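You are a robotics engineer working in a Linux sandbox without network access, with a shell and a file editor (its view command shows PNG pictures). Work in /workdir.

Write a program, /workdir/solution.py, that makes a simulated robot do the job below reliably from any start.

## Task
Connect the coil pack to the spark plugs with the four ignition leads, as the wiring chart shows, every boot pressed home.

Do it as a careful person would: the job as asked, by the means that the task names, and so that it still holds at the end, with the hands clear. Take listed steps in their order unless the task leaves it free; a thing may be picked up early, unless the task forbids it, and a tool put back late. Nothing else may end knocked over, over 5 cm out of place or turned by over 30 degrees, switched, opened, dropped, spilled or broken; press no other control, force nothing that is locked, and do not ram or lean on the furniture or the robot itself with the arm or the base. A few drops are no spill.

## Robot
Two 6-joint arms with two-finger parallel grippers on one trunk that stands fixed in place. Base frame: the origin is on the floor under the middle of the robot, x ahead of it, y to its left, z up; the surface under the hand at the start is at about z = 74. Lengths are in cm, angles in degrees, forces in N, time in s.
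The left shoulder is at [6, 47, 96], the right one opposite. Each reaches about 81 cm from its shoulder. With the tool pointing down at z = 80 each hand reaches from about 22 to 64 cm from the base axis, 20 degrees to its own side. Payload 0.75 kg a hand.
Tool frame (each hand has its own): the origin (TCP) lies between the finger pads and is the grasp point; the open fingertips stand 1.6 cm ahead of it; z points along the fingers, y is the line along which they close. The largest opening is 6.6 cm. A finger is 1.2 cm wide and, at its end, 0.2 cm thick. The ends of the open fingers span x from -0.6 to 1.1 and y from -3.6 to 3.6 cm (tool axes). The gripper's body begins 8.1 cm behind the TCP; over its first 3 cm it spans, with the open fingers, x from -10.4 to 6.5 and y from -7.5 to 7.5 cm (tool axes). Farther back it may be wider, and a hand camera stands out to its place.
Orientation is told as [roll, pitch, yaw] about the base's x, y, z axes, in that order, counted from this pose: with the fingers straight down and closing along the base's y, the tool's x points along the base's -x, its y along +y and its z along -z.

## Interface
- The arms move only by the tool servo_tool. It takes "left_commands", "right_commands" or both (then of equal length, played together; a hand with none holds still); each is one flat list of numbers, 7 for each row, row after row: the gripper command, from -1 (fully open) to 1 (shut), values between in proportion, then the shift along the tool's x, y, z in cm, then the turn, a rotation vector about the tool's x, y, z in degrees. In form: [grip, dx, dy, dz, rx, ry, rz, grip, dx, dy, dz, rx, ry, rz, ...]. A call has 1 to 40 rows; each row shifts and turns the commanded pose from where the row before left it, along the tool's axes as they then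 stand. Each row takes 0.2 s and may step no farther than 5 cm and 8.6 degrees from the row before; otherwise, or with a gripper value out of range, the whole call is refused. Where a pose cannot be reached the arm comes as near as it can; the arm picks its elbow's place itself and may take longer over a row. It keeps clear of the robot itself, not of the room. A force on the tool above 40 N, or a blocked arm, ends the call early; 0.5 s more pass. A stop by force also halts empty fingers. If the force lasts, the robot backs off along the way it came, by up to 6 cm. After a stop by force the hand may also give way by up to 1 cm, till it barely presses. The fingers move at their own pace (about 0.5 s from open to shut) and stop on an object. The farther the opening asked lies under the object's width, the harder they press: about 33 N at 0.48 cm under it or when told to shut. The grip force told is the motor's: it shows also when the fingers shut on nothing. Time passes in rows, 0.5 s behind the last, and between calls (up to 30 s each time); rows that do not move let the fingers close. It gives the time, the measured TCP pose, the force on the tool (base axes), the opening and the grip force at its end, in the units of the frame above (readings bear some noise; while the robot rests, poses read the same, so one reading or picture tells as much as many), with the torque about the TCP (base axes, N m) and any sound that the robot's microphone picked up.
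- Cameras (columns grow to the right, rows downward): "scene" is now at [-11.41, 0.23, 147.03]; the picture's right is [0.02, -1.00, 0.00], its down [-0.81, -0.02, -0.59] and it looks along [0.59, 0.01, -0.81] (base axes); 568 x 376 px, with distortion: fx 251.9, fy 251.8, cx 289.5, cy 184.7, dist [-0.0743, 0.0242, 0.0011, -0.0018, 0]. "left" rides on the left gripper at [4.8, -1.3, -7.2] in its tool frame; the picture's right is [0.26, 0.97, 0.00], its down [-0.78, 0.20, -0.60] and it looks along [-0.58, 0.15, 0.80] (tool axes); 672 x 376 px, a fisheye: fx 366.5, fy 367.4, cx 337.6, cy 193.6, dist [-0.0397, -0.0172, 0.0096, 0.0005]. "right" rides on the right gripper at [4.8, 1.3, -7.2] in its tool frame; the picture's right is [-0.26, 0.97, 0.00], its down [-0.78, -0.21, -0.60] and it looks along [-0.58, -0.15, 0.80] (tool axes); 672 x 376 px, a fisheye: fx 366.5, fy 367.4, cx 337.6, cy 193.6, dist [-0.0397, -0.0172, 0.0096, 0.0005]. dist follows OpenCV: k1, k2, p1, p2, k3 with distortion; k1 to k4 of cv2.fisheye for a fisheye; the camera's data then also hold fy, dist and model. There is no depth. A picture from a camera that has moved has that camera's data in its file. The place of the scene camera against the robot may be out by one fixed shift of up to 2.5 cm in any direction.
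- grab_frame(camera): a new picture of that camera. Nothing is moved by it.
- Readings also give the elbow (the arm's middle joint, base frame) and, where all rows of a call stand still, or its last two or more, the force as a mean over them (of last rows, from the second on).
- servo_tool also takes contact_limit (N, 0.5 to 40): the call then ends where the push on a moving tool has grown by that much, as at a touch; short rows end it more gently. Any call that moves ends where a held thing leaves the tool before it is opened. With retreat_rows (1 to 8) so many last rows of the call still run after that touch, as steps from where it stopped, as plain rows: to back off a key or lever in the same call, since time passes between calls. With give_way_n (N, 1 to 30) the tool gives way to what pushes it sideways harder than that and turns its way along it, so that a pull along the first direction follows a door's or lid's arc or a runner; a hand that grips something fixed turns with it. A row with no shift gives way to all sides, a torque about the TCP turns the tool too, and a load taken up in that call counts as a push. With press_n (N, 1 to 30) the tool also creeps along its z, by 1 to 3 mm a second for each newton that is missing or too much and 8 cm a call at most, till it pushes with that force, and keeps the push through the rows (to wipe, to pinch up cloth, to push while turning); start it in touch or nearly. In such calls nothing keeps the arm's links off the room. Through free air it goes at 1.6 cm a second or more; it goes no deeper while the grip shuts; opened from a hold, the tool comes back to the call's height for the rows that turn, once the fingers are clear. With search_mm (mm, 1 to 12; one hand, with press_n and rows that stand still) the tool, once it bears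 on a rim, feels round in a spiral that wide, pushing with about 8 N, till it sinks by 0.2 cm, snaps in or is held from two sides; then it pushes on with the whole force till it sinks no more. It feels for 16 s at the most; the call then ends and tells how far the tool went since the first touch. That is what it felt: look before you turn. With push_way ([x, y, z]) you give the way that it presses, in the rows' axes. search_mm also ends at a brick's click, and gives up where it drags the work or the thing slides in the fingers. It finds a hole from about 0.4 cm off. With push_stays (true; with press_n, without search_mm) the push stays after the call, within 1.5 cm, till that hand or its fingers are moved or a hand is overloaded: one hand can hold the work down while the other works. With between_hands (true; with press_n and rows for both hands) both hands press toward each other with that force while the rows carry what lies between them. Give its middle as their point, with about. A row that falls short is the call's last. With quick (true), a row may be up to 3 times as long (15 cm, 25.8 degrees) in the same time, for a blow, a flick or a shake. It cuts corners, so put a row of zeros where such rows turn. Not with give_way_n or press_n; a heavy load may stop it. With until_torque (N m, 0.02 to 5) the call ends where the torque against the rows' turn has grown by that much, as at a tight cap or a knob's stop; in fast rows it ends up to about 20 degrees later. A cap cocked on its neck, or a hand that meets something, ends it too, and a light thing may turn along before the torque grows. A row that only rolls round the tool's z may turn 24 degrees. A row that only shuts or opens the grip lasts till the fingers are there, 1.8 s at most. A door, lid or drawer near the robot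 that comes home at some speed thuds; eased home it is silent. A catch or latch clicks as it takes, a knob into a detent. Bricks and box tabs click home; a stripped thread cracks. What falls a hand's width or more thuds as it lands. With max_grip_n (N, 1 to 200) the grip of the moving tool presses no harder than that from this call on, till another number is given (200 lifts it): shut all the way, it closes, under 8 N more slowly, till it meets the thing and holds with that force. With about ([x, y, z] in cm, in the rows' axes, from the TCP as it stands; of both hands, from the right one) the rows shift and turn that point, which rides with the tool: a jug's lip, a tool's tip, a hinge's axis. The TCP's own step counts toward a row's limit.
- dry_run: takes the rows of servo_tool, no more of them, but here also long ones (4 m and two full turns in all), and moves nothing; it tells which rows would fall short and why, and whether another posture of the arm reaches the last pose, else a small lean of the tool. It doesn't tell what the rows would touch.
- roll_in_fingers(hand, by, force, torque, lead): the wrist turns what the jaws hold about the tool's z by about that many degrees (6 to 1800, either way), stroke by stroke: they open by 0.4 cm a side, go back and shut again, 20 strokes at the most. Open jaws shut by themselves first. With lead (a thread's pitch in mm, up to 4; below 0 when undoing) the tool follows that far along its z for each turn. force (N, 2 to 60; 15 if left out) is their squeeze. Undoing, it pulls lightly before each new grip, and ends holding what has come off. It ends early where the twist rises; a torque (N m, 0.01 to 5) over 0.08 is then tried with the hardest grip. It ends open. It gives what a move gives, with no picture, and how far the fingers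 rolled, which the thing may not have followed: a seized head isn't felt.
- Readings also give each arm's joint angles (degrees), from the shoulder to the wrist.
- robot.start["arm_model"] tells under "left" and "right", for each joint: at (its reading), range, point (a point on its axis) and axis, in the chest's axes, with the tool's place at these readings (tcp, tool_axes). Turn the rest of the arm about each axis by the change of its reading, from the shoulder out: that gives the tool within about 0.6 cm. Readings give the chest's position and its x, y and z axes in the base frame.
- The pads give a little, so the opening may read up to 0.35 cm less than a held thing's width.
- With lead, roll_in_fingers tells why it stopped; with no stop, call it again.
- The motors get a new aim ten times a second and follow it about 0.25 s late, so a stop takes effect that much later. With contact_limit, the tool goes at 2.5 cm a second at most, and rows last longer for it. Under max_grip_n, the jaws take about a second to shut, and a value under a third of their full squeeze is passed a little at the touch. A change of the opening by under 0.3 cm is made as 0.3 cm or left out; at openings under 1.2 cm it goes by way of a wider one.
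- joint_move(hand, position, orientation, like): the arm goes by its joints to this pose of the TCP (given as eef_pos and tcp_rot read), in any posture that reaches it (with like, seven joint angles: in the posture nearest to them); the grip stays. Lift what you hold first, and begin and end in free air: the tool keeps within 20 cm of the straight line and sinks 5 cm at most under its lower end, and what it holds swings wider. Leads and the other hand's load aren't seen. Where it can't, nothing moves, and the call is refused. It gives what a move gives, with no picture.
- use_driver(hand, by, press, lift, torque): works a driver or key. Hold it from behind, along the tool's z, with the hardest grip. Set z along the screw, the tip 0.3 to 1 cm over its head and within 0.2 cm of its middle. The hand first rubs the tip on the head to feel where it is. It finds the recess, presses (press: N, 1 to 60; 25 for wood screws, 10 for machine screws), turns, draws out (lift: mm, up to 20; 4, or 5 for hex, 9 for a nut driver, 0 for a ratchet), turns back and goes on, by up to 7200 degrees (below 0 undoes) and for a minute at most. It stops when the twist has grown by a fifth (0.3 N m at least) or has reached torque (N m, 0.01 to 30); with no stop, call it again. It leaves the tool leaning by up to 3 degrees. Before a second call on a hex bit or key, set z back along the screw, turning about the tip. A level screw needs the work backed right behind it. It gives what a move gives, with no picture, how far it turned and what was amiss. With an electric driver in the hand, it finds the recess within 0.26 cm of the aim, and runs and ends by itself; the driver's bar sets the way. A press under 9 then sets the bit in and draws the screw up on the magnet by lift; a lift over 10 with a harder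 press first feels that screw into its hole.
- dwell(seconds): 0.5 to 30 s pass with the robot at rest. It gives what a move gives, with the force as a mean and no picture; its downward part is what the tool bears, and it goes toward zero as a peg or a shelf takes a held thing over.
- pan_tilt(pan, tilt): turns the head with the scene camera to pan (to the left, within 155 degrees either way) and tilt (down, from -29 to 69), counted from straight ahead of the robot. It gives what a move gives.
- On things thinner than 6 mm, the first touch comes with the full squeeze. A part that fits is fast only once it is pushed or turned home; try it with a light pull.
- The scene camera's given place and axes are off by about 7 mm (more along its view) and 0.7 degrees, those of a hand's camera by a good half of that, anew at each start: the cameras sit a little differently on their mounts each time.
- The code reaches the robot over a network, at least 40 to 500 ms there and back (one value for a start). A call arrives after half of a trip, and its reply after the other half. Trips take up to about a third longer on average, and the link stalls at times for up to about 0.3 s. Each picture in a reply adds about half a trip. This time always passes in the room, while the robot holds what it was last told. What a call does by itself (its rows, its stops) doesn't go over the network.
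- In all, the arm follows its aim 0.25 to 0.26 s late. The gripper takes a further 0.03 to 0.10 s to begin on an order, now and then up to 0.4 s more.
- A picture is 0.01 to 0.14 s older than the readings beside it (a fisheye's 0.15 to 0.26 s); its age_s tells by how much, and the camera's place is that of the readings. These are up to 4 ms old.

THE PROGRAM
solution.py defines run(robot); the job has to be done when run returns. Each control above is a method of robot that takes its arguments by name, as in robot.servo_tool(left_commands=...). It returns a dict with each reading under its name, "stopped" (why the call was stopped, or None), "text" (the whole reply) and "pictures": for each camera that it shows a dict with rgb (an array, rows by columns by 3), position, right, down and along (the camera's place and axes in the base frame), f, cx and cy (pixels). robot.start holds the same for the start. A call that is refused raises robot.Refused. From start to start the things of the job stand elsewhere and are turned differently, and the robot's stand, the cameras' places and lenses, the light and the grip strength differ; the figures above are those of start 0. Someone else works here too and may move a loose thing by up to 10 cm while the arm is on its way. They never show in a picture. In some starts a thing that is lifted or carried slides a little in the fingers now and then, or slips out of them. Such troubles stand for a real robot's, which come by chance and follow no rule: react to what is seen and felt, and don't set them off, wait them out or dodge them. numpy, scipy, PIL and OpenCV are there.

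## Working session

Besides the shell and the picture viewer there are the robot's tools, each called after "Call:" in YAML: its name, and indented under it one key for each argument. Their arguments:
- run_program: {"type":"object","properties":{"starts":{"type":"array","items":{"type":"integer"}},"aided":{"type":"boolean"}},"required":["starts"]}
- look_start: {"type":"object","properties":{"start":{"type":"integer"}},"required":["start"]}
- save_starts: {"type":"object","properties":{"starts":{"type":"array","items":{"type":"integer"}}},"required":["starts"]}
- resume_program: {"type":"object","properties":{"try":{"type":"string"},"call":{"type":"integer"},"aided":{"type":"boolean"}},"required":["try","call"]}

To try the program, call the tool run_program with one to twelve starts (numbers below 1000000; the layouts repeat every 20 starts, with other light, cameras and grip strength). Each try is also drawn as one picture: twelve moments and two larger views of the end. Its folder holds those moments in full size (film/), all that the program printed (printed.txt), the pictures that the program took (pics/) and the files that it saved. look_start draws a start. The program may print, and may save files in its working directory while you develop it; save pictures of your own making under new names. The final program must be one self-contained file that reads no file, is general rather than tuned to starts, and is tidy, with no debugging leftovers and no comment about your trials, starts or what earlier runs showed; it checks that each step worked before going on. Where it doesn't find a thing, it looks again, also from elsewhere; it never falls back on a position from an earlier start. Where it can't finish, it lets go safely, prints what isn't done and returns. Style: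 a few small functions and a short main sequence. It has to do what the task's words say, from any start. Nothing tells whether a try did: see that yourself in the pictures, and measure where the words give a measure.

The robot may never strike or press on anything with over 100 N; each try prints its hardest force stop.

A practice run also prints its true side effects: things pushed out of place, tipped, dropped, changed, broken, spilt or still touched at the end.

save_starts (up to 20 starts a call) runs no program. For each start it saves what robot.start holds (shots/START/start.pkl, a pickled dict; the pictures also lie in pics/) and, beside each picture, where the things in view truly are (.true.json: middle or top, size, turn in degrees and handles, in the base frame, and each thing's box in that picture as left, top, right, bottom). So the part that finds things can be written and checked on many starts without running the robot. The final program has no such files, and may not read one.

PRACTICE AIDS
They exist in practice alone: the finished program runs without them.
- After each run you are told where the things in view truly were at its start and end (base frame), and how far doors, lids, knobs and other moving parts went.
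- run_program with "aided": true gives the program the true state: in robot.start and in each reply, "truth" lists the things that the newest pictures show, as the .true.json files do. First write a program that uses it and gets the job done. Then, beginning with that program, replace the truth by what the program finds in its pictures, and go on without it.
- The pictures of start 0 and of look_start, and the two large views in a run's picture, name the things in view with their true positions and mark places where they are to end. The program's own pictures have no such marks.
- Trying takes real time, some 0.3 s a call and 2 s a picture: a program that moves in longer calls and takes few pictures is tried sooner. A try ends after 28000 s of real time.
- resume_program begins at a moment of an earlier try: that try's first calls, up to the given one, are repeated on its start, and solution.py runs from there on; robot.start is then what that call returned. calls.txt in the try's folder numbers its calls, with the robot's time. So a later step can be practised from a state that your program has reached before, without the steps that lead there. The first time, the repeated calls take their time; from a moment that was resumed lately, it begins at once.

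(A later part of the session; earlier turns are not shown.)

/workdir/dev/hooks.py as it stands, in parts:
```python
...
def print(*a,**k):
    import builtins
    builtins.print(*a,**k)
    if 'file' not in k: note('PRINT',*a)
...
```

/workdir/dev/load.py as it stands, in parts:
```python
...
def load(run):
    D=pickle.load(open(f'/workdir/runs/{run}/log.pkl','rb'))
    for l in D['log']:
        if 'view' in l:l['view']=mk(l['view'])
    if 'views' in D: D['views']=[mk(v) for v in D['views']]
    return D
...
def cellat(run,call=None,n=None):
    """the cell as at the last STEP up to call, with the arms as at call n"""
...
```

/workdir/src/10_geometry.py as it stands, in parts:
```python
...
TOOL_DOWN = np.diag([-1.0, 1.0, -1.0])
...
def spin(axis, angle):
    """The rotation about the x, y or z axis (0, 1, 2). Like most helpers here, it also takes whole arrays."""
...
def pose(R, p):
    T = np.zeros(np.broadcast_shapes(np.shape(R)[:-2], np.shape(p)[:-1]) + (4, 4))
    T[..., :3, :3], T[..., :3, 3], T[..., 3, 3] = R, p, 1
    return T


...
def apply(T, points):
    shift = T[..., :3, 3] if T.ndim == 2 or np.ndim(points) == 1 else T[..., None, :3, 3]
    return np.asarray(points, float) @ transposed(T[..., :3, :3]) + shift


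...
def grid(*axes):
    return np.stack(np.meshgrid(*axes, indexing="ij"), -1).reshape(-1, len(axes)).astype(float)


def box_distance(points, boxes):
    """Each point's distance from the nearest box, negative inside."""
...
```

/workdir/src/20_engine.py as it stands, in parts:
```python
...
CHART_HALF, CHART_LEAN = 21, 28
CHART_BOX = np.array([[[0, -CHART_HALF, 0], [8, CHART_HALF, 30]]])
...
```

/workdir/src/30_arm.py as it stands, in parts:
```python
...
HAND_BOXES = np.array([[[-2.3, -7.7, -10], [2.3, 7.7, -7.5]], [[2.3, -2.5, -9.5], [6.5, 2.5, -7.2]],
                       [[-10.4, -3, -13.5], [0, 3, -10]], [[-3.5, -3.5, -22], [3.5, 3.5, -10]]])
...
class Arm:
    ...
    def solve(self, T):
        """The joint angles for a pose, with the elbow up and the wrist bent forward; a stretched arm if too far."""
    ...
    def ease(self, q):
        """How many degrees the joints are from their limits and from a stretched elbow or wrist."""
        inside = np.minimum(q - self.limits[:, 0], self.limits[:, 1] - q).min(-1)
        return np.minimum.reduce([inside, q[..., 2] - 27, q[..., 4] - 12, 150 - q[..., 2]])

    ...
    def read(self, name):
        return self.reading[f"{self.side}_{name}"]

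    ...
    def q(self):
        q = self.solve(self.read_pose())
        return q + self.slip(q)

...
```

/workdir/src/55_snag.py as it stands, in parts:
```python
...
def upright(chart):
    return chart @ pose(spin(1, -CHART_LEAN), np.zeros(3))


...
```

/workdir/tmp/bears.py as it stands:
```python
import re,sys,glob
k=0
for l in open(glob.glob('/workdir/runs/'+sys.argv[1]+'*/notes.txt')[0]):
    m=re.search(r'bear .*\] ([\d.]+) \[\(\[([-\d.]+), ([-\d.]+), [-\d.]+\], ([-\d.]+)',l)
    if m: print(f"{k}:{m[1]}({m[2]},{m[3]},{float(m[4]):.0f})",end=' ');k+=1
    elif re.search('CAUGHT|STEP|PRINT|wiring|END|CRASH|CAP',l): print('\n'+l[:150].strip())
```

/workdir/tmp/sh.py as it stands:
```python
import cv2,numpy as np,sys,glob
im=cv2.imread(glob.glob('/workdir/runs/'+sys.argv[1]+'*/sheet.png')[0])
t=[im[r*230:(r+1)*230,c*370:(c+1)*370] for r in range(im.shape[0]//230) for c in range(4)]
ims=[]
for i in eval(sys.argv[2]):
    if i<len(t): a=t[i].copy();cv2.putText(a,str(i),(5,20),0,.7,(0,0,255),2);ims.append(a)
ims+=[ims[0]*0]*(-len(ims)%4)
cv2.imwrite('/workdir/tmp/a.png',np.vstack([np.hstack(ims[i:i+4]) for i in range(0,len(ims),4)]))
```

View /workdir/runs/051_start4/film.png

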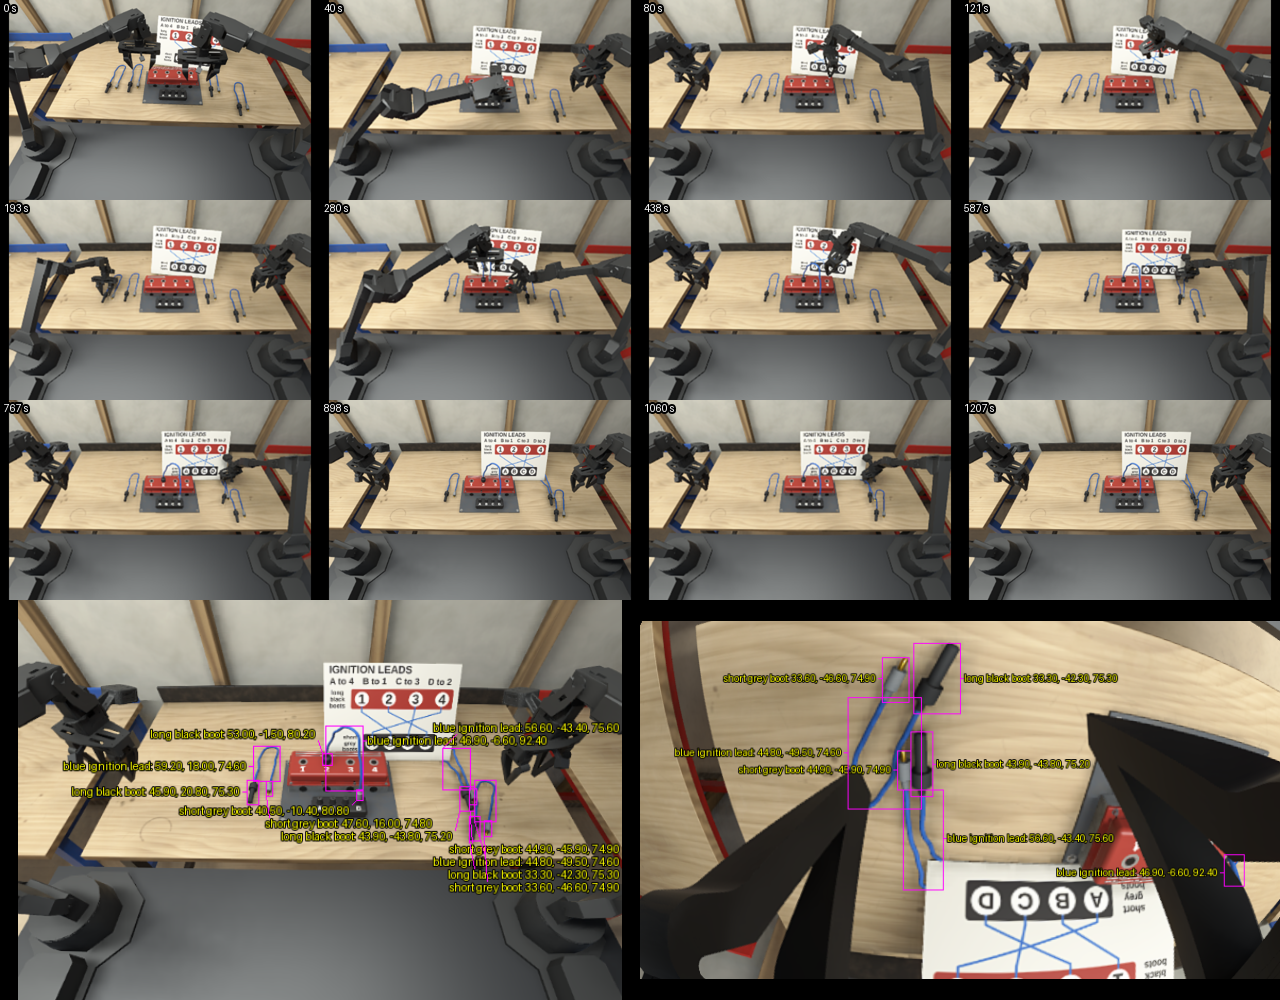

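```bash
cd /workdir; python tmp/bears.py 051; python tmp/bears.py 056; python tmp/sh.py 051 "[0,2,4,8,12,16,20,24,28,32,36,40]"; python - <<'E'
import json,glob
for s in (4,13):
    f=glob.glob(f'/workdir/shots/{s}/pics/*scene*.true.json')[0]
    d=json.load(open(f))
    for t in (d if isinstance(d,list) else d.get('things',d)):
        print(s,{k:t[k] for k in t if k in('name','centre','size','yaw','tilt','top')})
E
```

```text
#205 t0 c1 STEP 3 False ['2', 'D']

#245 t536 c20  CAUGHT
0:6.61(74.8,-15.3,-97) 1:6.61(74.9,-15.0,-97) 2:6.61(74.7,-15.1,-97) 3:6.61(73.7,-16.8,-95) 4:6.61(72.7,-18.9,-94) 5:6.61(72.0,-21.6,-91) 6:5.78(71.6,-21.7,-90) 7:5.55(70.7,-21.4,-89) 8:5.4(70.9,-21.6,-89) 9:5.28(70.9,-21.5,-89) 10:5.17(70.9,-21.5,-89) 11:5.05(70.9,-21.5,-88) 12:4.98(70.9,-21.5,-88) 13:4.9(70.8,-21.5,-88) 14:4.79(70.8,-21.5,-88) 15:4.67(70.8,-21.5,-88) 16:4.64(70.8,-21.5,-88) 17:4.6(70.8,-21.6,-88) 18:4.56(70.8,-21.5,-88) 19:4.48(70.8,-21.5,-88) 20:4.37(70.8,-21.5,-88) 21:4.26(70.8,-21.5,-88) 22:4.18(70.8,-21.5,-88) 23:4.07(70.8,-21.6,-88) 24:3.95(70.8,-21.6,-88) 25:3.76(70.8,-21.6,-88) 26:3.61(70.7,-21.6,-88) 27:3.5(70.6,-21.5,-88) 28:3.38(70.6,-21.5,-88) 29:3.27(70.5,-21.6,-89) 30:3.23(70.5,-21.6,-89) 31:3.23(70.5,-21.6,-89) 32:3.15(70.2,-21.6,-90) 33:2.81(70.6,-20.9,-89) 34:2.85(70.2,-21.1,-90) 35:2.43(70.8,-20.8,-88) 36:2.39(70.2,-21.0,-90) 
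#447 t897 c25 wiring {'1': 'B', '2': 'D', '3': 'C', '4': 'A'} 16 engine [53.04 -4.75] chart [ 60.9  -20.83] 1.0

#447 t897 c25 STEP 3 False ['2', 'D']

#487 t990 c42  CAUGHT
37:6.57(70.7,-21.1,-89) 38:6.57(70.7,-20.4,-89) 39:6.57(70.9,-19.5,-90) 40:6.57(70.9,-19.5,-90) 41:6.57(71.0,-19.5,-90) 42:6.57(71.0,-19.5,-90) 43:5.36(71.0,-19.5,-90) 44:4.18(71.0,-19.9,-89) 45:3.0(71.0,-21.0,-88) 46:2.05(70.8,-21.0,-88) 47:0.95(70.6,-20.7,-89) 48:0.65(70.5,-20.8,-89) 49:0.65(70.6,-20.8,-89) 50:0.61(70.6,-20.8,-89) 51:0.61(70.3,-21.1,-90) 52:0.61(70.8,-20.7,-88) 53:0.61(70.4,-21.5,-89) 54:0.61(70.8,-21.1,-88) 55:0.61(70.4,-21.6,-89) 
#607 t1207 c46 wiring {'1': 'B', '2': 'D', '3': 'C', '4': 'A'} 32 engine [53.04 -4.75] chart [ 60.88 -21.26] 1.0

#607 t1207 c46 END ['2', 'D']

#205 t0 c1 STEP 3 False ['2', 'D']

#245 t540 c24  CAUGHT
0:6.61(74.5,-15.2,-97) 1:6.61(74.8,-15.0,-97) 2:6.54(74.5,-14.9,-97) 3:6.61(72.1,-20.8,-94) 4:6.61(72.8,-21.0,-93) 5:5.66(72.4,-21.0,-93) 6:4.52(72.9,-21.3,-94) 7:3.34(73.1,-21.6,-93) 8:2.17(72.6,-22.5,-93) 9:0.61(72.4,-22.3,-93) 10:0.61(72.3,-22.2,-92) 11:0.61(72.5,-22.4,-92) 12:0.61(72.1,-22.2,-92) 13:0.57(72.0,-22.3,-92) 14:0.57(71.7,-22.3,-92) 15:0.57(72.1,-21.8,-91) 16:0.57(71.8,-22.0,-92) 17:0.57(71.9,-21.7,-91) 18:0.57(71.3,-22.0,-92) 19:0.57(71.5,-22.0,-91) 20:0.57(71.1,-21.6,-91) 21:0.57(71.7,-21.9,-90) 
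#399 t810 c27 wiring {'1': 'B', '2': 'D', '3': 'C', '4': 'A'} 16 engine [53.04 -4.75] chart [ 62.46 -21.52] -0.0

#399 t810 c27 STEP 3 False ['2', 'D']

#439 t904 c49  CAUGHT
22:6.61(72.4,-21.6,-89) 23:6.61(72.3,-21.5,-89) 24:6.61(72.3,-21.5,-89) 25:6.61(72.4,-21.6,-89) 26:6.61(73.0,-21.2,-89) 27:5.62(72.7,-21.2,-87) 28:5.66(72.3,-21.2,-88) 29:5.93(72.3,-21.6,-88) 30:5.81(72.8,-21.4,-88) 31:5.4(72.1,-20.8,-86) 32:5.36(72.4,-21.0,-87) 33:5.36(72.8,-21.5,-89) 34:5.4(72.9,-21.7,-90) 35:5.32(73.4,-21.8,-91) 36:5.43(73.5,-22.4,-93) 37:4.83(74.7,-22.2,-95) 
#556 t1093 c53 wiring {'1': 'B', '2': 'D', '3': 'C', '4': 'A'} 31 engine [53.04 -4.75] chart [ 65.5  -21.07] -6.0

#556 t1093 c53 STEP 3 False ['2', 'D']

#597 t1197 c73  CAUGHT
38:6.57(75.1,-22.4,-95) 39:6.61(75.1,-22.4,-95) 40:6.61(75.3,-22.2,-95) 41:6.57(75.1,-22.9,-95) 42:6.57(75.7,-22.9,-94) 43:5.36(76.0,-22.7,-93) 44:4.26(76.0,-22.7,-92) 45:3.27(75.6,-22.2,-92) 46:2.24(75.2,-22.1,-92) 47:0.57(75.1,-22.0,-92) 48:0.57(75.4,-22.2,-91) 49:0.57(75.6,-22.2,-91) 50:0.57(75.2,-22.6,-89) 51:0.57(74.8,-22.7,-88) 52:0.57(74.6,-22.6,-87) 53:0.53(73.9,-23.3,-86) 54:0.57(74.4,-23.0,-85) 55:0.57(73.9,-23.6,-86) 56:0.57(74.2,-23.1,-85) 57:0.57(73.9,-23.6,-85) 58:0.57(74.3,-23.2,-85) 59:0.57(74.1,-23.5,-85) 60:0.57(74.2,-23.1,-85) 
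#752 t1466 c79 wiring {'1': 'B', '2': 'D', '3': 'C', '4': 'A'} 47 engine [53.04 -4.75] chart [ 64.87 -23.59] 6.0

#752 t1466 c79 END ['2', 'D']
4 {'name': 'blue ignition lead', 'centre': [57.9, 30.0, 74.6]}
4 {'name': 'long black boot', 'centre': [44.9, 33.8, 75.3], 'size': [2.6, 2.6, 7.0], 'yaw': -96.0, 'tilt': 90}
4 {'name': 'short grey boot', 'centre': [46.3, 28.8, 74.8], 'size': [1.7, 1.7, 4.0], 'yaw': -96.0, 'tilt': 90}
4 {'name': 'blue ignition lead', 'centre': [59.2, 18.0, 74.6]}
4 {'name': 'long black boot', 'centre': [45.9, 20.8, 75.3], 'size': [2.6, 2.6, 7.0], 'yaw': -92.0, 'tilt': 90}
4 {'name': 'short grey boot', 'centre': [47.6, 16.0, 74.8], 'size': [1.7, 1.7, 4.0], 'yaw': -92.0, 'tilt': 90}
4 {'name': 'blue ignition lead', 'centre': [57.4, -31.1, 74.8]}
4 {'name': 'long black boot', 'centre': [44.3, -27.9, 75.3], 'size': [2.6, 2.6, 7.0], 'yaw': -94.0, 'tilt': 90}
4 {'name': 'short grey boot', 'centre': [45.8, -32.8, 74.8], 'size': [1.7, 1.7, 4.0], 'yaw': -93.0, 'tilt': 90}
4 {'name': 'blue ignition lead', 'centre': [45.3, -45.7, 74.6]}
4 {'name': 'long black boot', 'centre': [32.3, -42.1, 75.3], 'size': [2.6, 2.6, 7.0], 'yaw': -95.0, 'tilt': 90}
4 {'name': 'short grey boot', 'centre': [33.7, -47.0, 74.8], 'size': [1.7, 1.7, 4.0], 'yaw': -95.0, 'tilt': 90}
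13 {'name': 'blue ignition lead', 'centre': [54.7, 50.9, 74.6]}
13 {'name': 'long black boot', 'centre': [41.5, 47.7, 75.3], 'size': [2.6, 2.6, 7.0], 'yaw': -66.0, 'tilt': 90}
13 {'name': 'short grey boot', 'centre': [45.1, 44.1, 74.8], 'size': [1.7, 1.7, 4.0], 'yaw': -67.0, 'tilt': 90}
13 {'name': 'blue ignition lead', 'centre': [56.5, 29.2, 74.8]}
13 {'name': 'long black boot', 'centre': [43.2, 31.1, 75.3], 'size': [2.6, 2.6, 7.0], 'yaw': -86.0, 'tilt': 90}
13 {'name': 'short grey boot', 'centre': [45.0, 26.4, 74.8], 'size': [1.7, 1.7, 4.0], 'yaw': -88.0, 'tilt': 90}
13 {'name': 'blue ignition lead', 'centre': [43.3, -21.7, 74.6]}
13 {'name': 'long black boot', 'centre': [29.9, -19.6, 75.3], 'size': [2.6, 2.6, 7.0], 'yaw': -89.0, 'tilt': 90}
13 {'name': 'short grey boot', 'centre': [31.9, -24.4, 74.8], 'size': [1.7, 1.7, 4.0], 'yaw': -89.0, 'tilt': 90}
13 {'name': 'blue ignition lead', 'centre': [56.0, -36.8, 74.6]}
13 {'name': 'long black boot', 'centre': [44.5, -29.7, 75.3], 'size': [2.6, 2.6, 7.0], 'yaw': -111.0, 'tilt': 90}
13 {'name': 'short grey boot', 'centre': [44.5, -34.9, 74.8], 'size': [1.7, 1.7, 4.0], 'yaw': -112.0, 'tilt': 90}
13 {'name': 'wiring chart', 'centre': [69.9, 8.8, 87.4], 'size': [42.0, 19.3, 26.5], 'yaw': -90.0, 'tilt': 1}
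```

```bash
cd /workdir; for r in 051 052 053 054 055 056; do sed -n '/^def upright/,/the job$/p' runs/${r}_start4/solution.py > tmp/s$r.py; done; cat tmp/s051.py | sed -n 12,80p; p=051; for r in 052 053 054 055 056; do echo "=== $r"; diff tmp/s$p.py tmp/s$r.py | grep '^>' | grep -v '"""'; p=$r; done
```

```text
    return evidence(cell.watch([arm], seam[::4], 3, 20, 25), seam, CABLE_RADIUS, "blue").max() > -0.2


def astride(arm, F, opening, back=0.0, out=0.0, up=0.0):
    """The tool pose with one fingertip on the seam and the other against the board's side, shifted as told."""
    yaw = np.degrees(np.arcsin(1.7 / max(opening, 3.6)))
    R = spin(2, -arm.sign * yaw) @ spin(1, -21) @ TOOL_DOWN
    inner = np.array([0.5 + back + 0.53 * up, arm.sign * (CHART_HALF + out - opening * R[1, 1]), 0.5 + up])
    return F @ pose(R, inner + R @ [0.5, arm.sign * opening / 2, -1.6])


def bear(arm, T, seconds=0):
    """Moves to a pose in touch with something that gives, and stays there."""
    with suppress(Trouble):
        arm.line(T, step=0.7)
        arm.settle(np.zeros(3), T[:3, 3], T[:3, :3], 0.15, tries=3)
    if seconds:
        arm.reading = arm.robot.dwell(seconds=seconds)


def straddle(cell, arm):
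    """Sets the open fingers across the chart's corner, a little above the seam."""
    F, arm.opening = upright(cell.chart), WIDEST
    cell.travel(arm, arm.solve(astride(arm, F, WIDEST, back=-4, out=1.5, up=4)))
    for out in (1.2, -0.2):
        bear(arm, astride(arm, F, WIDEST, out=out, up=1.5))


def outward(cell, arm):
    """How far the chart stands from its first place, toward this hand's side."""
    return arm.sign * gap(cell.chart_home, cell.chart)[4]


def squeeze_out(cell, arm):
    """Pinches across the chart's corner, which works the cable along the seam and out of it.
    The chart springs inward as the cable comes out, so it is first drawn outward."""
    F, out = upright(cell.chart), max(8 - outward(cell, arm), 0)
    straddle(cell, arm)
    for shift in np.linspace(-0.2, out, 4):
        bear(arm, astride(arm, F, WIDEST, out=shift))
    for _ in range(25):
        before = arm.read("width")
        with suppress(Trouble):
            arm.fingers(before - 1.2 if before > 2.4 else 0)
        bear(arm, astride(arm, F, arm.read("width"), out=out), 3)
        if arm.read("width") > before - 0.03:
            break
    for back in (0, -0.5) * 3:
        bear(arm, astride(arm, F, arm.read("width"), back, out), 8)
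    let_go(cell, arm, arm.read("width") + 1.5)
    cell.rest(arm)
    find_chart(cell)


def put_back(cell, arm):
    """Pushes the chart inward by its corner, to where it stood at first."""
    straddle(cell, arm)
    bear(arm, astride(arm, upright(cell.chart_home), WIDEST, up=1.5))
    arm.line(shifted(arm.T, 1.2 * arm.sign * cell.chart_home[:3, 1]), step=0.7)
    let_go(cell, arm, WIDEST)
    cell.rest(arm)
    find_chart(cell)


# ---------------------------------------------------------------- the job
=== 052
>     F, out, stalls = upright(cell.chart), max(8 - outward(cell, arm), 0), 0
>     for _ in range(70):
>         bear(arm, astride(arm, F, arm.read("width"), -0.5 * (stalls in (2, 4, 6)), out), 8)
>         stalls = stalls + 1 if arm.read("width") > before - 0.06 else 0
>         if stalls == 9:
=== 053
>     F, out = upright(cell.chart), max(8 - outward(cell, arm), 0)
>     narrowest, stalls = WIDEST, 0
>     for _ in range(110):
>             arm.fingers(narrowest - 1.2 if narrowest > 2.4 else 0)
>         width = arm.read("width")
>         narrowest, stalls = (width, 0) if width < narrowest - 0.08 else (narrowest, stalls + 1)
>         if stalls == 18:
>         bear(arm, astride(arm, F, width, -0.5 * (stalls in (9, 11, 13, 15)), out), 5)
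=== 054
> def bear(arm, T):
> def straddle(cell, arm, height):
>     for out, up in ((1.2, 1.5), (-0.2, 1.5), (-0.2, height)):
>         bear(arm, astride(arm, F, WIDEST, out=out, up=up))
> 
> 
> def leave_chart(cell, arm):
>     let_go(cell, arm, arm.read("width") + 1.5)
>     cell.rest(arm)
>     find_chart(cell)
> def slide_chart(cell, arm, out, height):
>     straddle(cell, arm, height)
>     bear(arm, astride(arm, upright(cell.chart_home), WIDEST, out=out, up=height))
>     leave_chart(cell, arm)
> 
> 
>     if outward(cell, arm) < 4:
>         slide_chart(cell, arm, 8, 0)
>     straddle(cell, arm, 0)
>     width, narrowest, stalls = WIDEST, WIDEST, 0
>     while stalls < 18:
>         bear(arm, astride(arm, upright(cell.chart), width, 0.7 - 0.5 * (stalls in (9, 11, 13, 15)), out=-0.3))
>         arm.reading = cell.robot.dwell(seconds=5)
>     leave_chart(cell, arm)
=== 055
> def astride(arm, F, opening, back=0.0, out=0.0, up=0.0, swing=0.0):
>     yaw = np.degrees(np.arcsin(1.7 / max(opening, 3.6))) + swing
>     F, out = upright(cell.chart), max(8 - outward(cell, arm), 0)
>     bear(arm, astride(arm, F, WIDEST, out=out, swing=0.5 * out))
>         bear(arm, astride(arm, F, width, 0.9 - 0.5 * (stalls in (9, 11, 13, 15)), out, swing=0.5 * out))
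>         arm.reading = cell.robot.dwell(seconds=4)
>     leave_chart(cell, arm)
> 
> 
> def put_back(cell, arm):
>     straddle(cell, arm, 1.5)
>     bear(arm, astride(arm, upright(cell.chart_home), WIDEST, up=1.5))
=== 056
>     cell.travel(arm, arm.solve(astride(arm, F, WIDEST, back=-4, out=1.5, up=5)))
>     for out, up in ((1.2, 3), (-0.3, 3), (-0.3, height)):
> def squeeze(arm, place, back):
>     width = arm.read("width")
>     bear(arm, place(width, back))
>     with suppress(Trouble):
>         arm.fingers(width - 1.2 if width > 2.4 else 0)
>     arm.reading = arm.robot.dwell(seconds=4)
>     return arm.read("width")
> 
> 
>     out = max(8 - outward(cell, arm), 0)
>     place, widths = partial(astride, arm, upright(cell.chart), out=out, swing=0.5 * out), []
>     bear(arm, place(WIDEST))
>     while len(widths) < 6 or widths[-1] < widths[-6] - 0.1:
>         widths.append(squeeze(arm, place, 0.9))
>     for back in (0.4, 0.9) * 4:
>         if squeeze(arm, place, back) < widths[-1] - 0.3:
>             break
```

```bash
cd /workdir; for r in 052 053 054 055; do echo; echo "=== $r"; python tmp/bears.py $r | sed 's/([^)]*)//g; s/[0-9]*://g' | grep -v -e '^$' -e STEP -e wiring -e CAUGHT; done; python tmp/sh.py 051 "[2,5,8,16,24,29,31,32,33,34,35,36,37,40,44,47]"
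```

```text
=== 052
6.61 6.61 6.61 6.61 6.61 6.61 5.66 4.98 4.71 4.56 4.52 4.56 4.52 4.45 4.45 4.33 4.33 4.33 4.29 4.26 4.22 3.95 3.95 3.95 4.1 3.57 3.69 3.46 3.46 3.27 3.38 2.96 3.38 2.89 2.39 2.17 2.36 2.58 2.13 2.13 1.9 2.01 1.67 1.94 1.56 1.63 1.48 1.48 1.37 1.41 1.48 1.37 1.41 1.37 1.44 1.37 1.41 1.44 1.44 1.48 1.41 1.44 1.29 1.41 1.37 1.52 1.44 1.6 1.44 1.48 1.41 1.44 1.48 1.29 1.37 1.25 
6.57 6.57 6.61 6.57 6.57 6.57 5.36 4.1 2.89 1.56 0.99 1.03 0.99 1.03 0.99 0.99 0.99 0.99 0.99 0.99 
#922 t2039 c61 END ['2', 'D']

=== 053
6.61 6.61 6.61 6.61 6.61 6.61 5.51 4.86 4.71 4.56 4.48 3.76 3.57 2.74 1.94 1.37 1.33 1.33 1.29 1.29 1.06 1.03 1.03 1.03 1.03 0.99 0.99 0.99 0.99 0.99 0.99 0.99 0.99 0.99 1.03 1.03 1.03 1.03 1.03 
#501 t997 c31 END ['2', 'D']

=== 054
6.61 6.61 6.61 6.61 
6.61 6.61 6.57 6.57 5.51 4.29 3.69 2.51 1.33 0.61 0.57 0.61 0.61 0.61 0.61 0.61 0.61 0.61 0.61 0.57 0.57 0.57 0.57 0.57 0.57 0.57 0.57 
#467 t949 c28 END ['2', 'D']

=== 055
6.61 6.61 6.61 6.61 6.61 5.78 5.17 4.6 4.1 4.1 3.88 3.5 3.57 3.53 3.57 3.53 3.5 3.5 3.5 3.5 3.57 3.57 3.72 3.61 3.69 3.27 3.42 3.12 3.08 2.93 2.89 2.93 2.96 2.85 2.89 2.85 2.85 2.93 2.89 2.89 2.89 2.89 2.89 2.77 2.62 2.55 2.51 2.47 2.36 2.32 1.98 1.63 1.6 1.6 1.6 1.6 1.6 1.6 1.6 1.6 1.56 1.56 1.56 1.56 1.56 1.56 1.56 1.56 1.56 1.56 1.56 1.56 1.52 1.52 1.33 1.33 1.33 1.29 1.29 1.29 1.29 1.29 1.29 1.25 1.25 1.22 1.22 1.22 1.22 1.22 1.22 1.22 1.22 1.22 1.22 1.22 1.18 1.22 1.18 1.18 1.18 1.18 1.18 
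#930 t1677 c51 END ['2', 'D']
```

View /workdir/tmp/a.png

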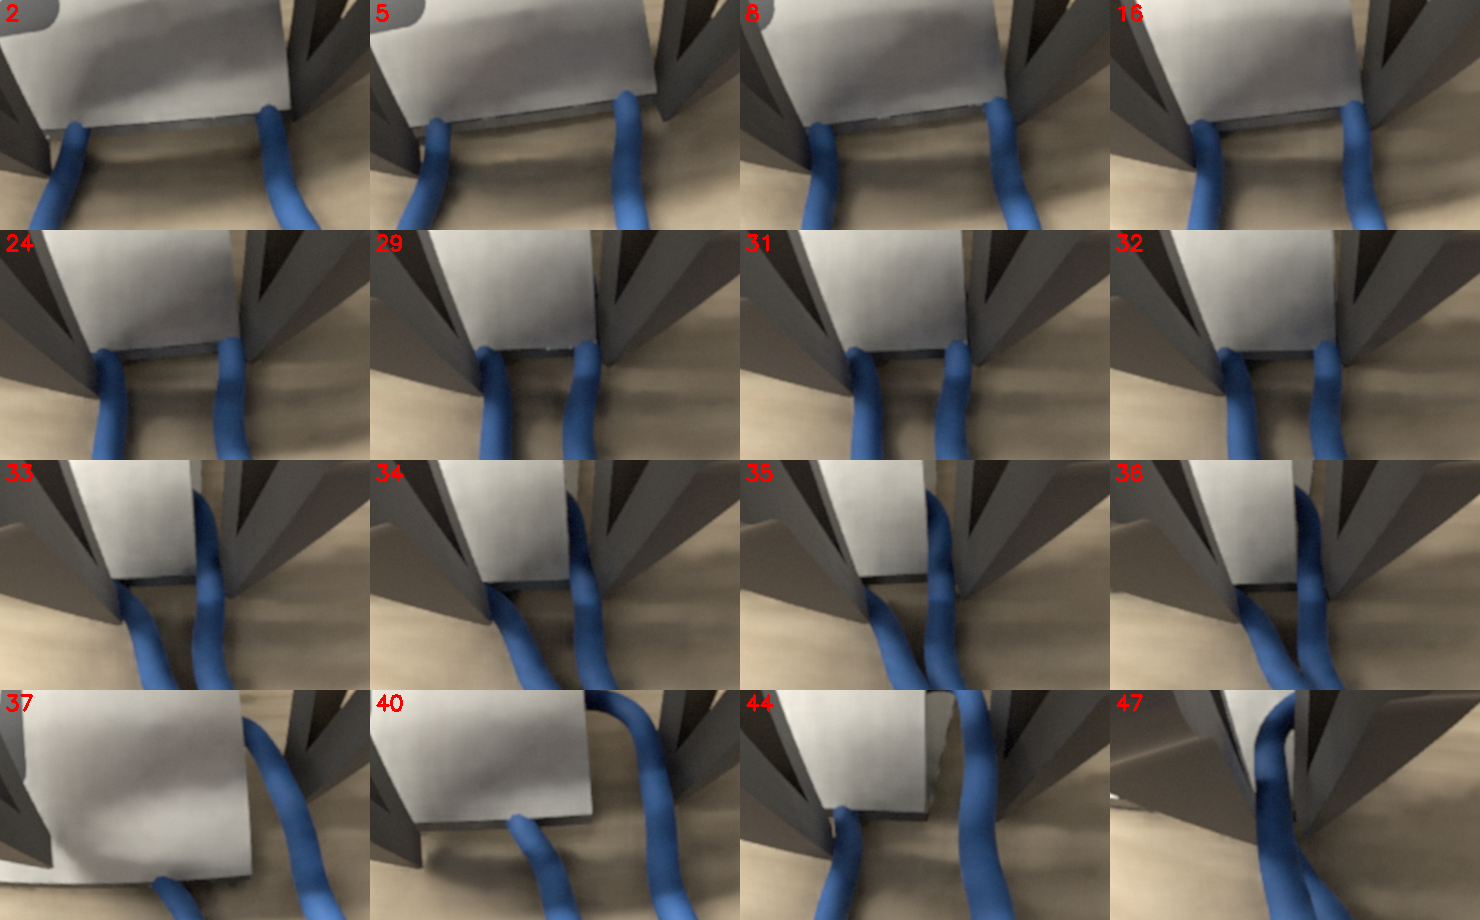

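```bash
cd /workdir; python tmp/sh.py 052 "[20,26,32,35,42,50,75,76,79,83,86,95]"; cp tmp/a.png tmp/b.png; python tmp/sh.py 055 "[8,20,30,45,50,52,75,99]"; python -c "
import cv2,numpy as np
cv2.imwrite('/workdir/tmp/a.png',np.vstack([cv2.imread('/workdir/tmp/b.png'),cv2.imread('/workdir/tmp/a.png')]))"
```

```text
(no output)
```

View /workdir/tmp/a.png

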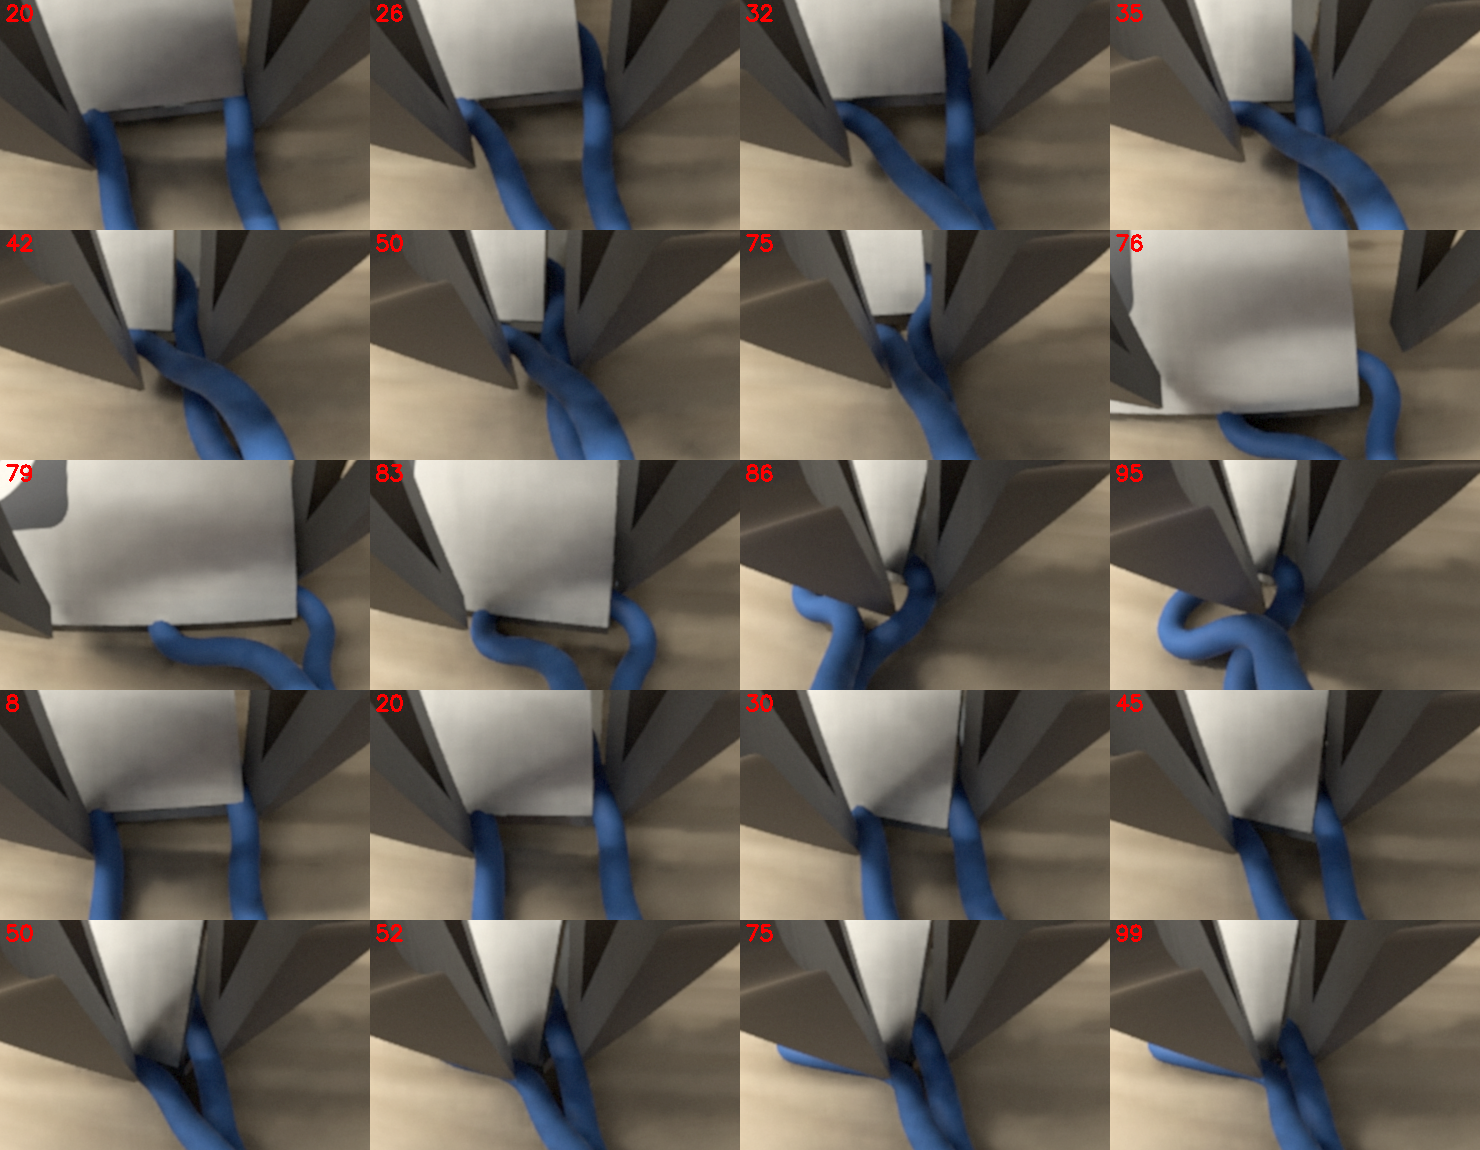

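```bash
cd /workdir; cat dev/load.py | head -60; cat dev/spy.py | head -80
```

```text
import pickle,time,glob,sys,os
exec(''.join(open(f).read() for f in sorted(glob.glob('/workdir/src/[1-8]*.py'))))
np.set_printoptions(linewidth=200,suppress=True,precision=2)
def mk(d):
    v=View.__new__(View);v.__dict__.update(d);v.rgb=(cv2.imdecode(v.rgb,1) if v.rgb.ndim<3 else v.rgb).astype(np.float32);v.depth=v.depth.astype(np.float32) if hasattr(v,'depth') else None;return v
def load(run):
    D=pickle.load(open(f'/workdir/runs/{run}/log.pkl','rb'))
    for l in D['log']:
        if 'view' in l:l['view']=mk(l['view'])
    if 'views' in D: D['views']=[mk(v) for v in D['views']]
    return D
def save(name,im): cv2.imwrite(name,np.clip(im,0,255).astype(np.uint8)[...,::-1])
def gam(im,g=.6): return 255*(np.clip(im,0,255)/255)**g
def ortho(v,o,a,b,ra,rb,res,g=.6,lines=1):
    u=np.arange(ra[0]*res,ra[1]*res+1)/res;w=np.arange(rb[0]*res,rb[1]*res+1)/res
    im=np.ascontiguousarray(gam(sample(v.rgb,v.pixels(o+u[None,:,None]*a+w[:,None,None]*b)),g)).astype(np.uint8)
    if lines:
        for i in range(int(np.ceil(ra[0])),int(ra[1])+1):
            for j in range(int(np.ceil(rb[0])),int(rb[1])+1):
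                if i%lines==0 and j%lines==0: cv2.circle(im,(int((i-ra[0])*res),int((j-rb[0])*res)),2 if i==0 or j==0 else 1,(0,255,0) if i%5 and j%5 else (255,0,0),-1)
    return im
def tile(ims,cols):
    H=max(i.shape[0] for i in ims)+2;W=max(i.shape[1] for i in ims)+2
    ims=[np.pad(i,((0,H-i.shape[0]),(0,W-i.shape[1]),(0,0))) for i in ims]
    while len(ims)%cols: ims.append(np.zeros_like(ims[0]))
    return np.vstack([np.hstack(ims[i:i+cols]) for i in range(0,len(ims),cols)])
def tboots(truth):
    out=[]
    for t in truth:
        if 'boot' in t['name']:
            a,b=np.radians([t['yaw']+90,t['tilt']]);d=-np.array([np.cos(a)*np.sin(b),np.sin(a)*np.sin(b),np.cos(b)])
            if abs(t['tilt']-90)<20 and d[0]>0: d=d*[-1,-1,1]
            out.append(('black' if 'black' in t['name'] else 'grey',np.array(t['centre']),d))
    return out
S16=[0,6,9,11,14,15,17,18,19,4,8,13]
def prep(v,T,op,E,other=None):
    v.depth=np.full(v.size[::-1]//4,999,np.float32);v.block(T,finger_boxes(op,20));v.block(E,ENGINE_BOXES)
    if other is not None: v.block(other[0],np.vstack([HAND_BOXES,finger_boxes(other[1],12)]))
    return v
def drawboot(im,v,b,c=(255,255,0)):
    s=unit(np.cross(b.way,b.middle-v.eye))
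    for t0,t1,r in b.kind.sections:
        cv2.polylines(im,[(v.pixels(np.array([b.at(t0)+r*s,b.at(t1)+r*s,b.at(t1)-r*s,b.at(t0)-r*s]))*16).astype(np.int32)],True,c,1,cv2.LINE_AA,4)
def pic(v,boots=(),cables=(),cloud=(),g=.6):
    im=np.ascontiguousarray(gam(v.rgb,g)).astype(np.uint8)
    for b in boots:drawboot(im,v,b)
    for k,c in enumerate(cables):cv2.polylines(im,[(v.pixels(c)*16).astype(np.int32)],False,[(255,0,0),(0,255,0),(255,0,255),(255,128,0)][k%4],1,cv2.LINE_AA,4)
    if len(cloud):
        for p in v.pixels(cloud):cv2.circle(im,tuple(p.astype(int).tolist()),1,(255,255,255),-1)
    return np.ascontiguousarray(im[::-1,::-1]) if v.fisheye else im

def unplain(x):
    if isinstance(x, dict) and 'boot' in x: return Boot(BLACK if x['boot'] else PIECE if x.get('piece') else GREY, x['tip'], x['way'], x['score'], x['squash'])
    if isinstance(x, dict) and 'lead' in x: return Lead(*map(unplain, x['lead']))
    if isinstance(x, list): return [unplain(y) for y in x]
    if isinstance(x, dict): return {k: unplain(v) for k, v in x.items()}
    return x
class Fake:
    class Refused(Exception): pass
def cellat(run,call=None,n=None):


import pickle, time, traceback, os
np.set_printoptions(linewidth=220, suppress=True, precision=2)
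LOG = []; SENT = []; STATES = {}; G = {}
_out = open('notes.txt', 'w')
def note(*a):
    import builtins
    r = G.get('robot')
    builtins.print('#%d t%.0f c%.0f' % (r.n, r.time, time.process_time()) if r else '', *a, file=_out, flush=True)
class Spy:
    def __init__(s, robot):
        s._r = robot; s.start = robot.start; s.Refused = robot.Refused; s.n = 0; s.truth = robot.start.get('truth'); s.time = 0; G['robot'] = s
    def __getattr__(s, name):
        f = getattr(s._r, name)
        def call(**kw):
            r = f(**kw); s.n += 1; s.truth = r.get('truth', s.truth); s.time = r.get('time', s.time)
            extra = {k: v for k, v in r.items() if not k.startswith(('left', 'right', 'chest', 'head')) and k not in ('text', 'truth', 'pictures', 'time', 'taken', 'stops so far') and not k.startswith('stopped in') and v}
            odd = [l[:150] for l in r['text'].split('\n') if 'reach' in l or 'short' in l and 'grey' not in l]
            if extra or odd: note('   call', name, {k: v for k, v in kw.items() if not isinstance(v, list)}, extra, odd or '')
            return r
        return call
def wrap(owner, name, after):
    f = owner[name] if isinstance(owner, dict) else getattr(owner, name)
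    def g(*a, **k):
        r = f(*a, **k); after(r, *a, **k); return r
    owner.__setitem__(name, g) if isinstance(owner, dict) else setattr(owner, name, g)
def plain(x):
    if isinstance(x, Boot): return dict(boot=x.kind is BLACK, piece=x.kind is PIECE, tip=x.tip, way=x.way, score=x.score, squash=x.squash)
    if isinstance(x, Lead): return dict(lead=[plain(x.black), x.cable, plain(x.grey)])
    if isinstance(x, View): return x.index
    if isinstance(x, Arm): return x.side
    if isinstance(x, (list, tuple)): return [plain(y) for y in x]
    if isinstance(x, dict): return {plain(k): plain(v) for k, v in x.items()}
    return x
def unplain(x):
    if isinstance(x, dict) and 'boot' in x: return Boot(BLACK if x['boot'] else PIECE if x.get('piece') else GREY, x['tip'], x['way'], x['score'], x['squash'])
    if isinstance(x, dict) and 'lead' in x: return Lead(*map(unplain, x['lead']))
    if isinstance(x, list): return [unplain(y) for y in x]
    if isinstance(x, dict): return {k: unplain(v) for k, v in x.items()}
    return x
VIEWS = []
def _looked(view, cell, arm, **k):
    view.index = len(VIEWS)
    VIEWS.append({**view.__dict__, 'rgb': cv2.imencode('.jpg', view.rgb.astype(np.uint8), [cv2.IMWRITE_JPEG_QUALITY, 97, cv2.IMWRITE_JPEG_SAMPLING_FACTOR, cv2.IMWRITE_JPEG_SAMPLING_FACTOR_444])[1], 'depth': view.depth.astype(np.float16), 'tool': arm.T, 'side': arm.side, 'n': arm.robot.n, 'truth': arm.robot.truth})
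wrap(Cell, 'look', _looked)
def _sent(r, self, poses, **options):
    SENT.append(dict(side=self.side, n=self.robot.n, rows=len(poses), before=self.solve(poses[-2]) if len(poses) > 1 else None, aim=self.solve(self.aim), read=self.solve(self.read_pose()), F=self.read('contact_force'), options=options, w=self.read('width')))
wrap(Arm, 'send', _sent)
def keep(tag, **kw): LOG.append(dict(tag=tag, n=G['robot'].n, **plain(kw)))
def state(cell): return plain(dict(engine=cell.engine, chart=cell.chart, errors=[a.errors for a in cell.arms], fitted=cell.fitted, loose=cell.loose, extra=set(cell.home), wiring=cell.wiring, mishaps=list(cell.mishaps), readings=[{k: v for k, v in a.reading.items() if k != 'pictures'} for a in cell.arms], aims=[a.aim for a in cell.arms], openings=[a.opening for a in cell.arms]))
def dump(cell):
    pickle.dump(dict(log=LOG, sent=SENT, views=VIEWS, states=STATES, start={**cell.robot.start}, **state(cell)), open('log.pkl', 'wb'))
def truth_boots(truth):
    out = []
    for t in truth or []:
        if 'boot' in t['name']:
            a, b = np.radians([t['yaw'] + 90, t['tilt']])
            out.append(('black' if 'black' in t['name'] else 'grey', np.array(t['centre']), -np.array([np.cos(a) * np.sin(b), np.sin(a) * np.sin(b), np.cos(b)])))
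    return out
def restore(robot, run, call):
    D = pickle.load(open(f'/workdir/runs/{run}/log.pkl', 'rb')); S = D['states'][call]
    now = robot.start; robot.start = D['start']; robot.n = call
    cell = Cell(robot); cell.engine, cell.chart = S['engine'], S['chart']; cell.chart_home = D['states'][min(D['states'])]['chart']
    cell.fitted = unplain(S['fitted']); cell.loose = {a: unplain(S['loose'][a.side]) for a in cell.arms}
    cell.home = S['extra']; cell.wiring = S['wiring']; cell.mishaps = S['mishaps']
    for a, e, aim, o in zip(cell.arms, S['errors'], S['aims'], S['openings']):
        a.errors = e; a.reading = now; a.aim = aim; a.opening = o
    cell.mind()
    return cell
```

```bash
cd /workdir; sed -n 60,80p dev/load.py; cat > tmp/t1.py <<'E'
exec(open('/workdir/dev/load.py').read())
cell=cellat('035_start4',205)
arm=cell.arms[1];print(arm.limits.T, cell.chart[:3,3])
F=upright(cell.chart)
def astr(arm,F,opening,pitch,roll,d=1.2,out=0,flip=True):
    yaw=np.degrees(np.arcsin(d/max(opening,3.6)))
    R=spin(2,-arm.sign*yaw)@spin(1,-pitch)@spin(0,-arm.sign*roll)@spin(2,180*flip)@TOOL_DOWN
    s=-1 if flip else 1
    inner=np.array([.3,arm.sign*(CHART_HALF+out-opening*abs(R[1,1])),.3])
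    return F@pose(R,inner+R@[-1.1 if flip else .5,s*arm.sign*opening/2,-1.6])
for flip in (0,1):
  for op in (6.6,3):
    for p in (5,10,15,21):
      for r in (0,10,-10):
        T=astr(arm,F,op,p,r,flip=flip);q=arm.solve(T)
        L=apply(inv(cell.chart),apply(T,np.vstack([grid(*[np.linspace(a,b,6) for a,b in zip(lo,hi)]) for lo,hi in HAND_BOXES])))
        tips=apply(inv(F)@T,[[0,op/2,1.6],[0,-op/2,1.6]])
        print(flip,op,p,r,q.round(),arm.ease(q).round(),box_distance(L,CHART_BOX).min().round(1),tips.ravel())
E
python tmp/t1.py
```

```text
def cellat(run,call=None,n=None):
    """the cell as at the last STEP up to call, with the arms as at call n"""
    D=load(run);r=Fake();r.start=D['start'];cell=Cell(r)
    S=D['states'][max(k for k in D['states'] if k<=call)]
    cell.engine,cell.chart=S['engine'],S['chart'];cell.fitted=unplain(S['fitted']);cell.loose={a:unplain(S['loose'][a.side]) for a in cell.arms}
    cell.home=S['extra'];cell.wiring=S['wiring'];cell.mishaps=S['mishaps']
    for a,e in zip(cell.arms,S['errors']):
        a.errors=e;s=[s for s in D['sent'] if s['side']==a.side and s['n']<=(n or call)][-1];setq(a,s['read'],s['w'])
    cell.mind();return cell,D
def setq(a,read,w=WIDEST):
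    T=a.tool(read);a.reading={a.side+'_eef_pos':T[:3,3],a.side+'_tcp_rot':Rotation.from_matrix(T[:3,:3]@TOOL_DOWN).as_euler('xyz',degrees=True),a.side+'_width':w};a.aim=T;a.opening=w if w>2 else 0
def hd(arm,T): z=T[:3,2];return f"head {np.degrees(np.arctan2(z[1],z[0])):.0f} pitch {-np.degrees(np.arcsin(z[2])):.0f} q{arm.solve(T).round()}"Traceback (most recent call last):
  File "/workdir/tmp/t1.py", line 3, in <module>
    arm=cell.arms[1];print(arm.limits.T, cell.chart[:3,3])
        ^^^^^^^^^
AttributeError: 'tuple' object has no attribute 'arms'
```

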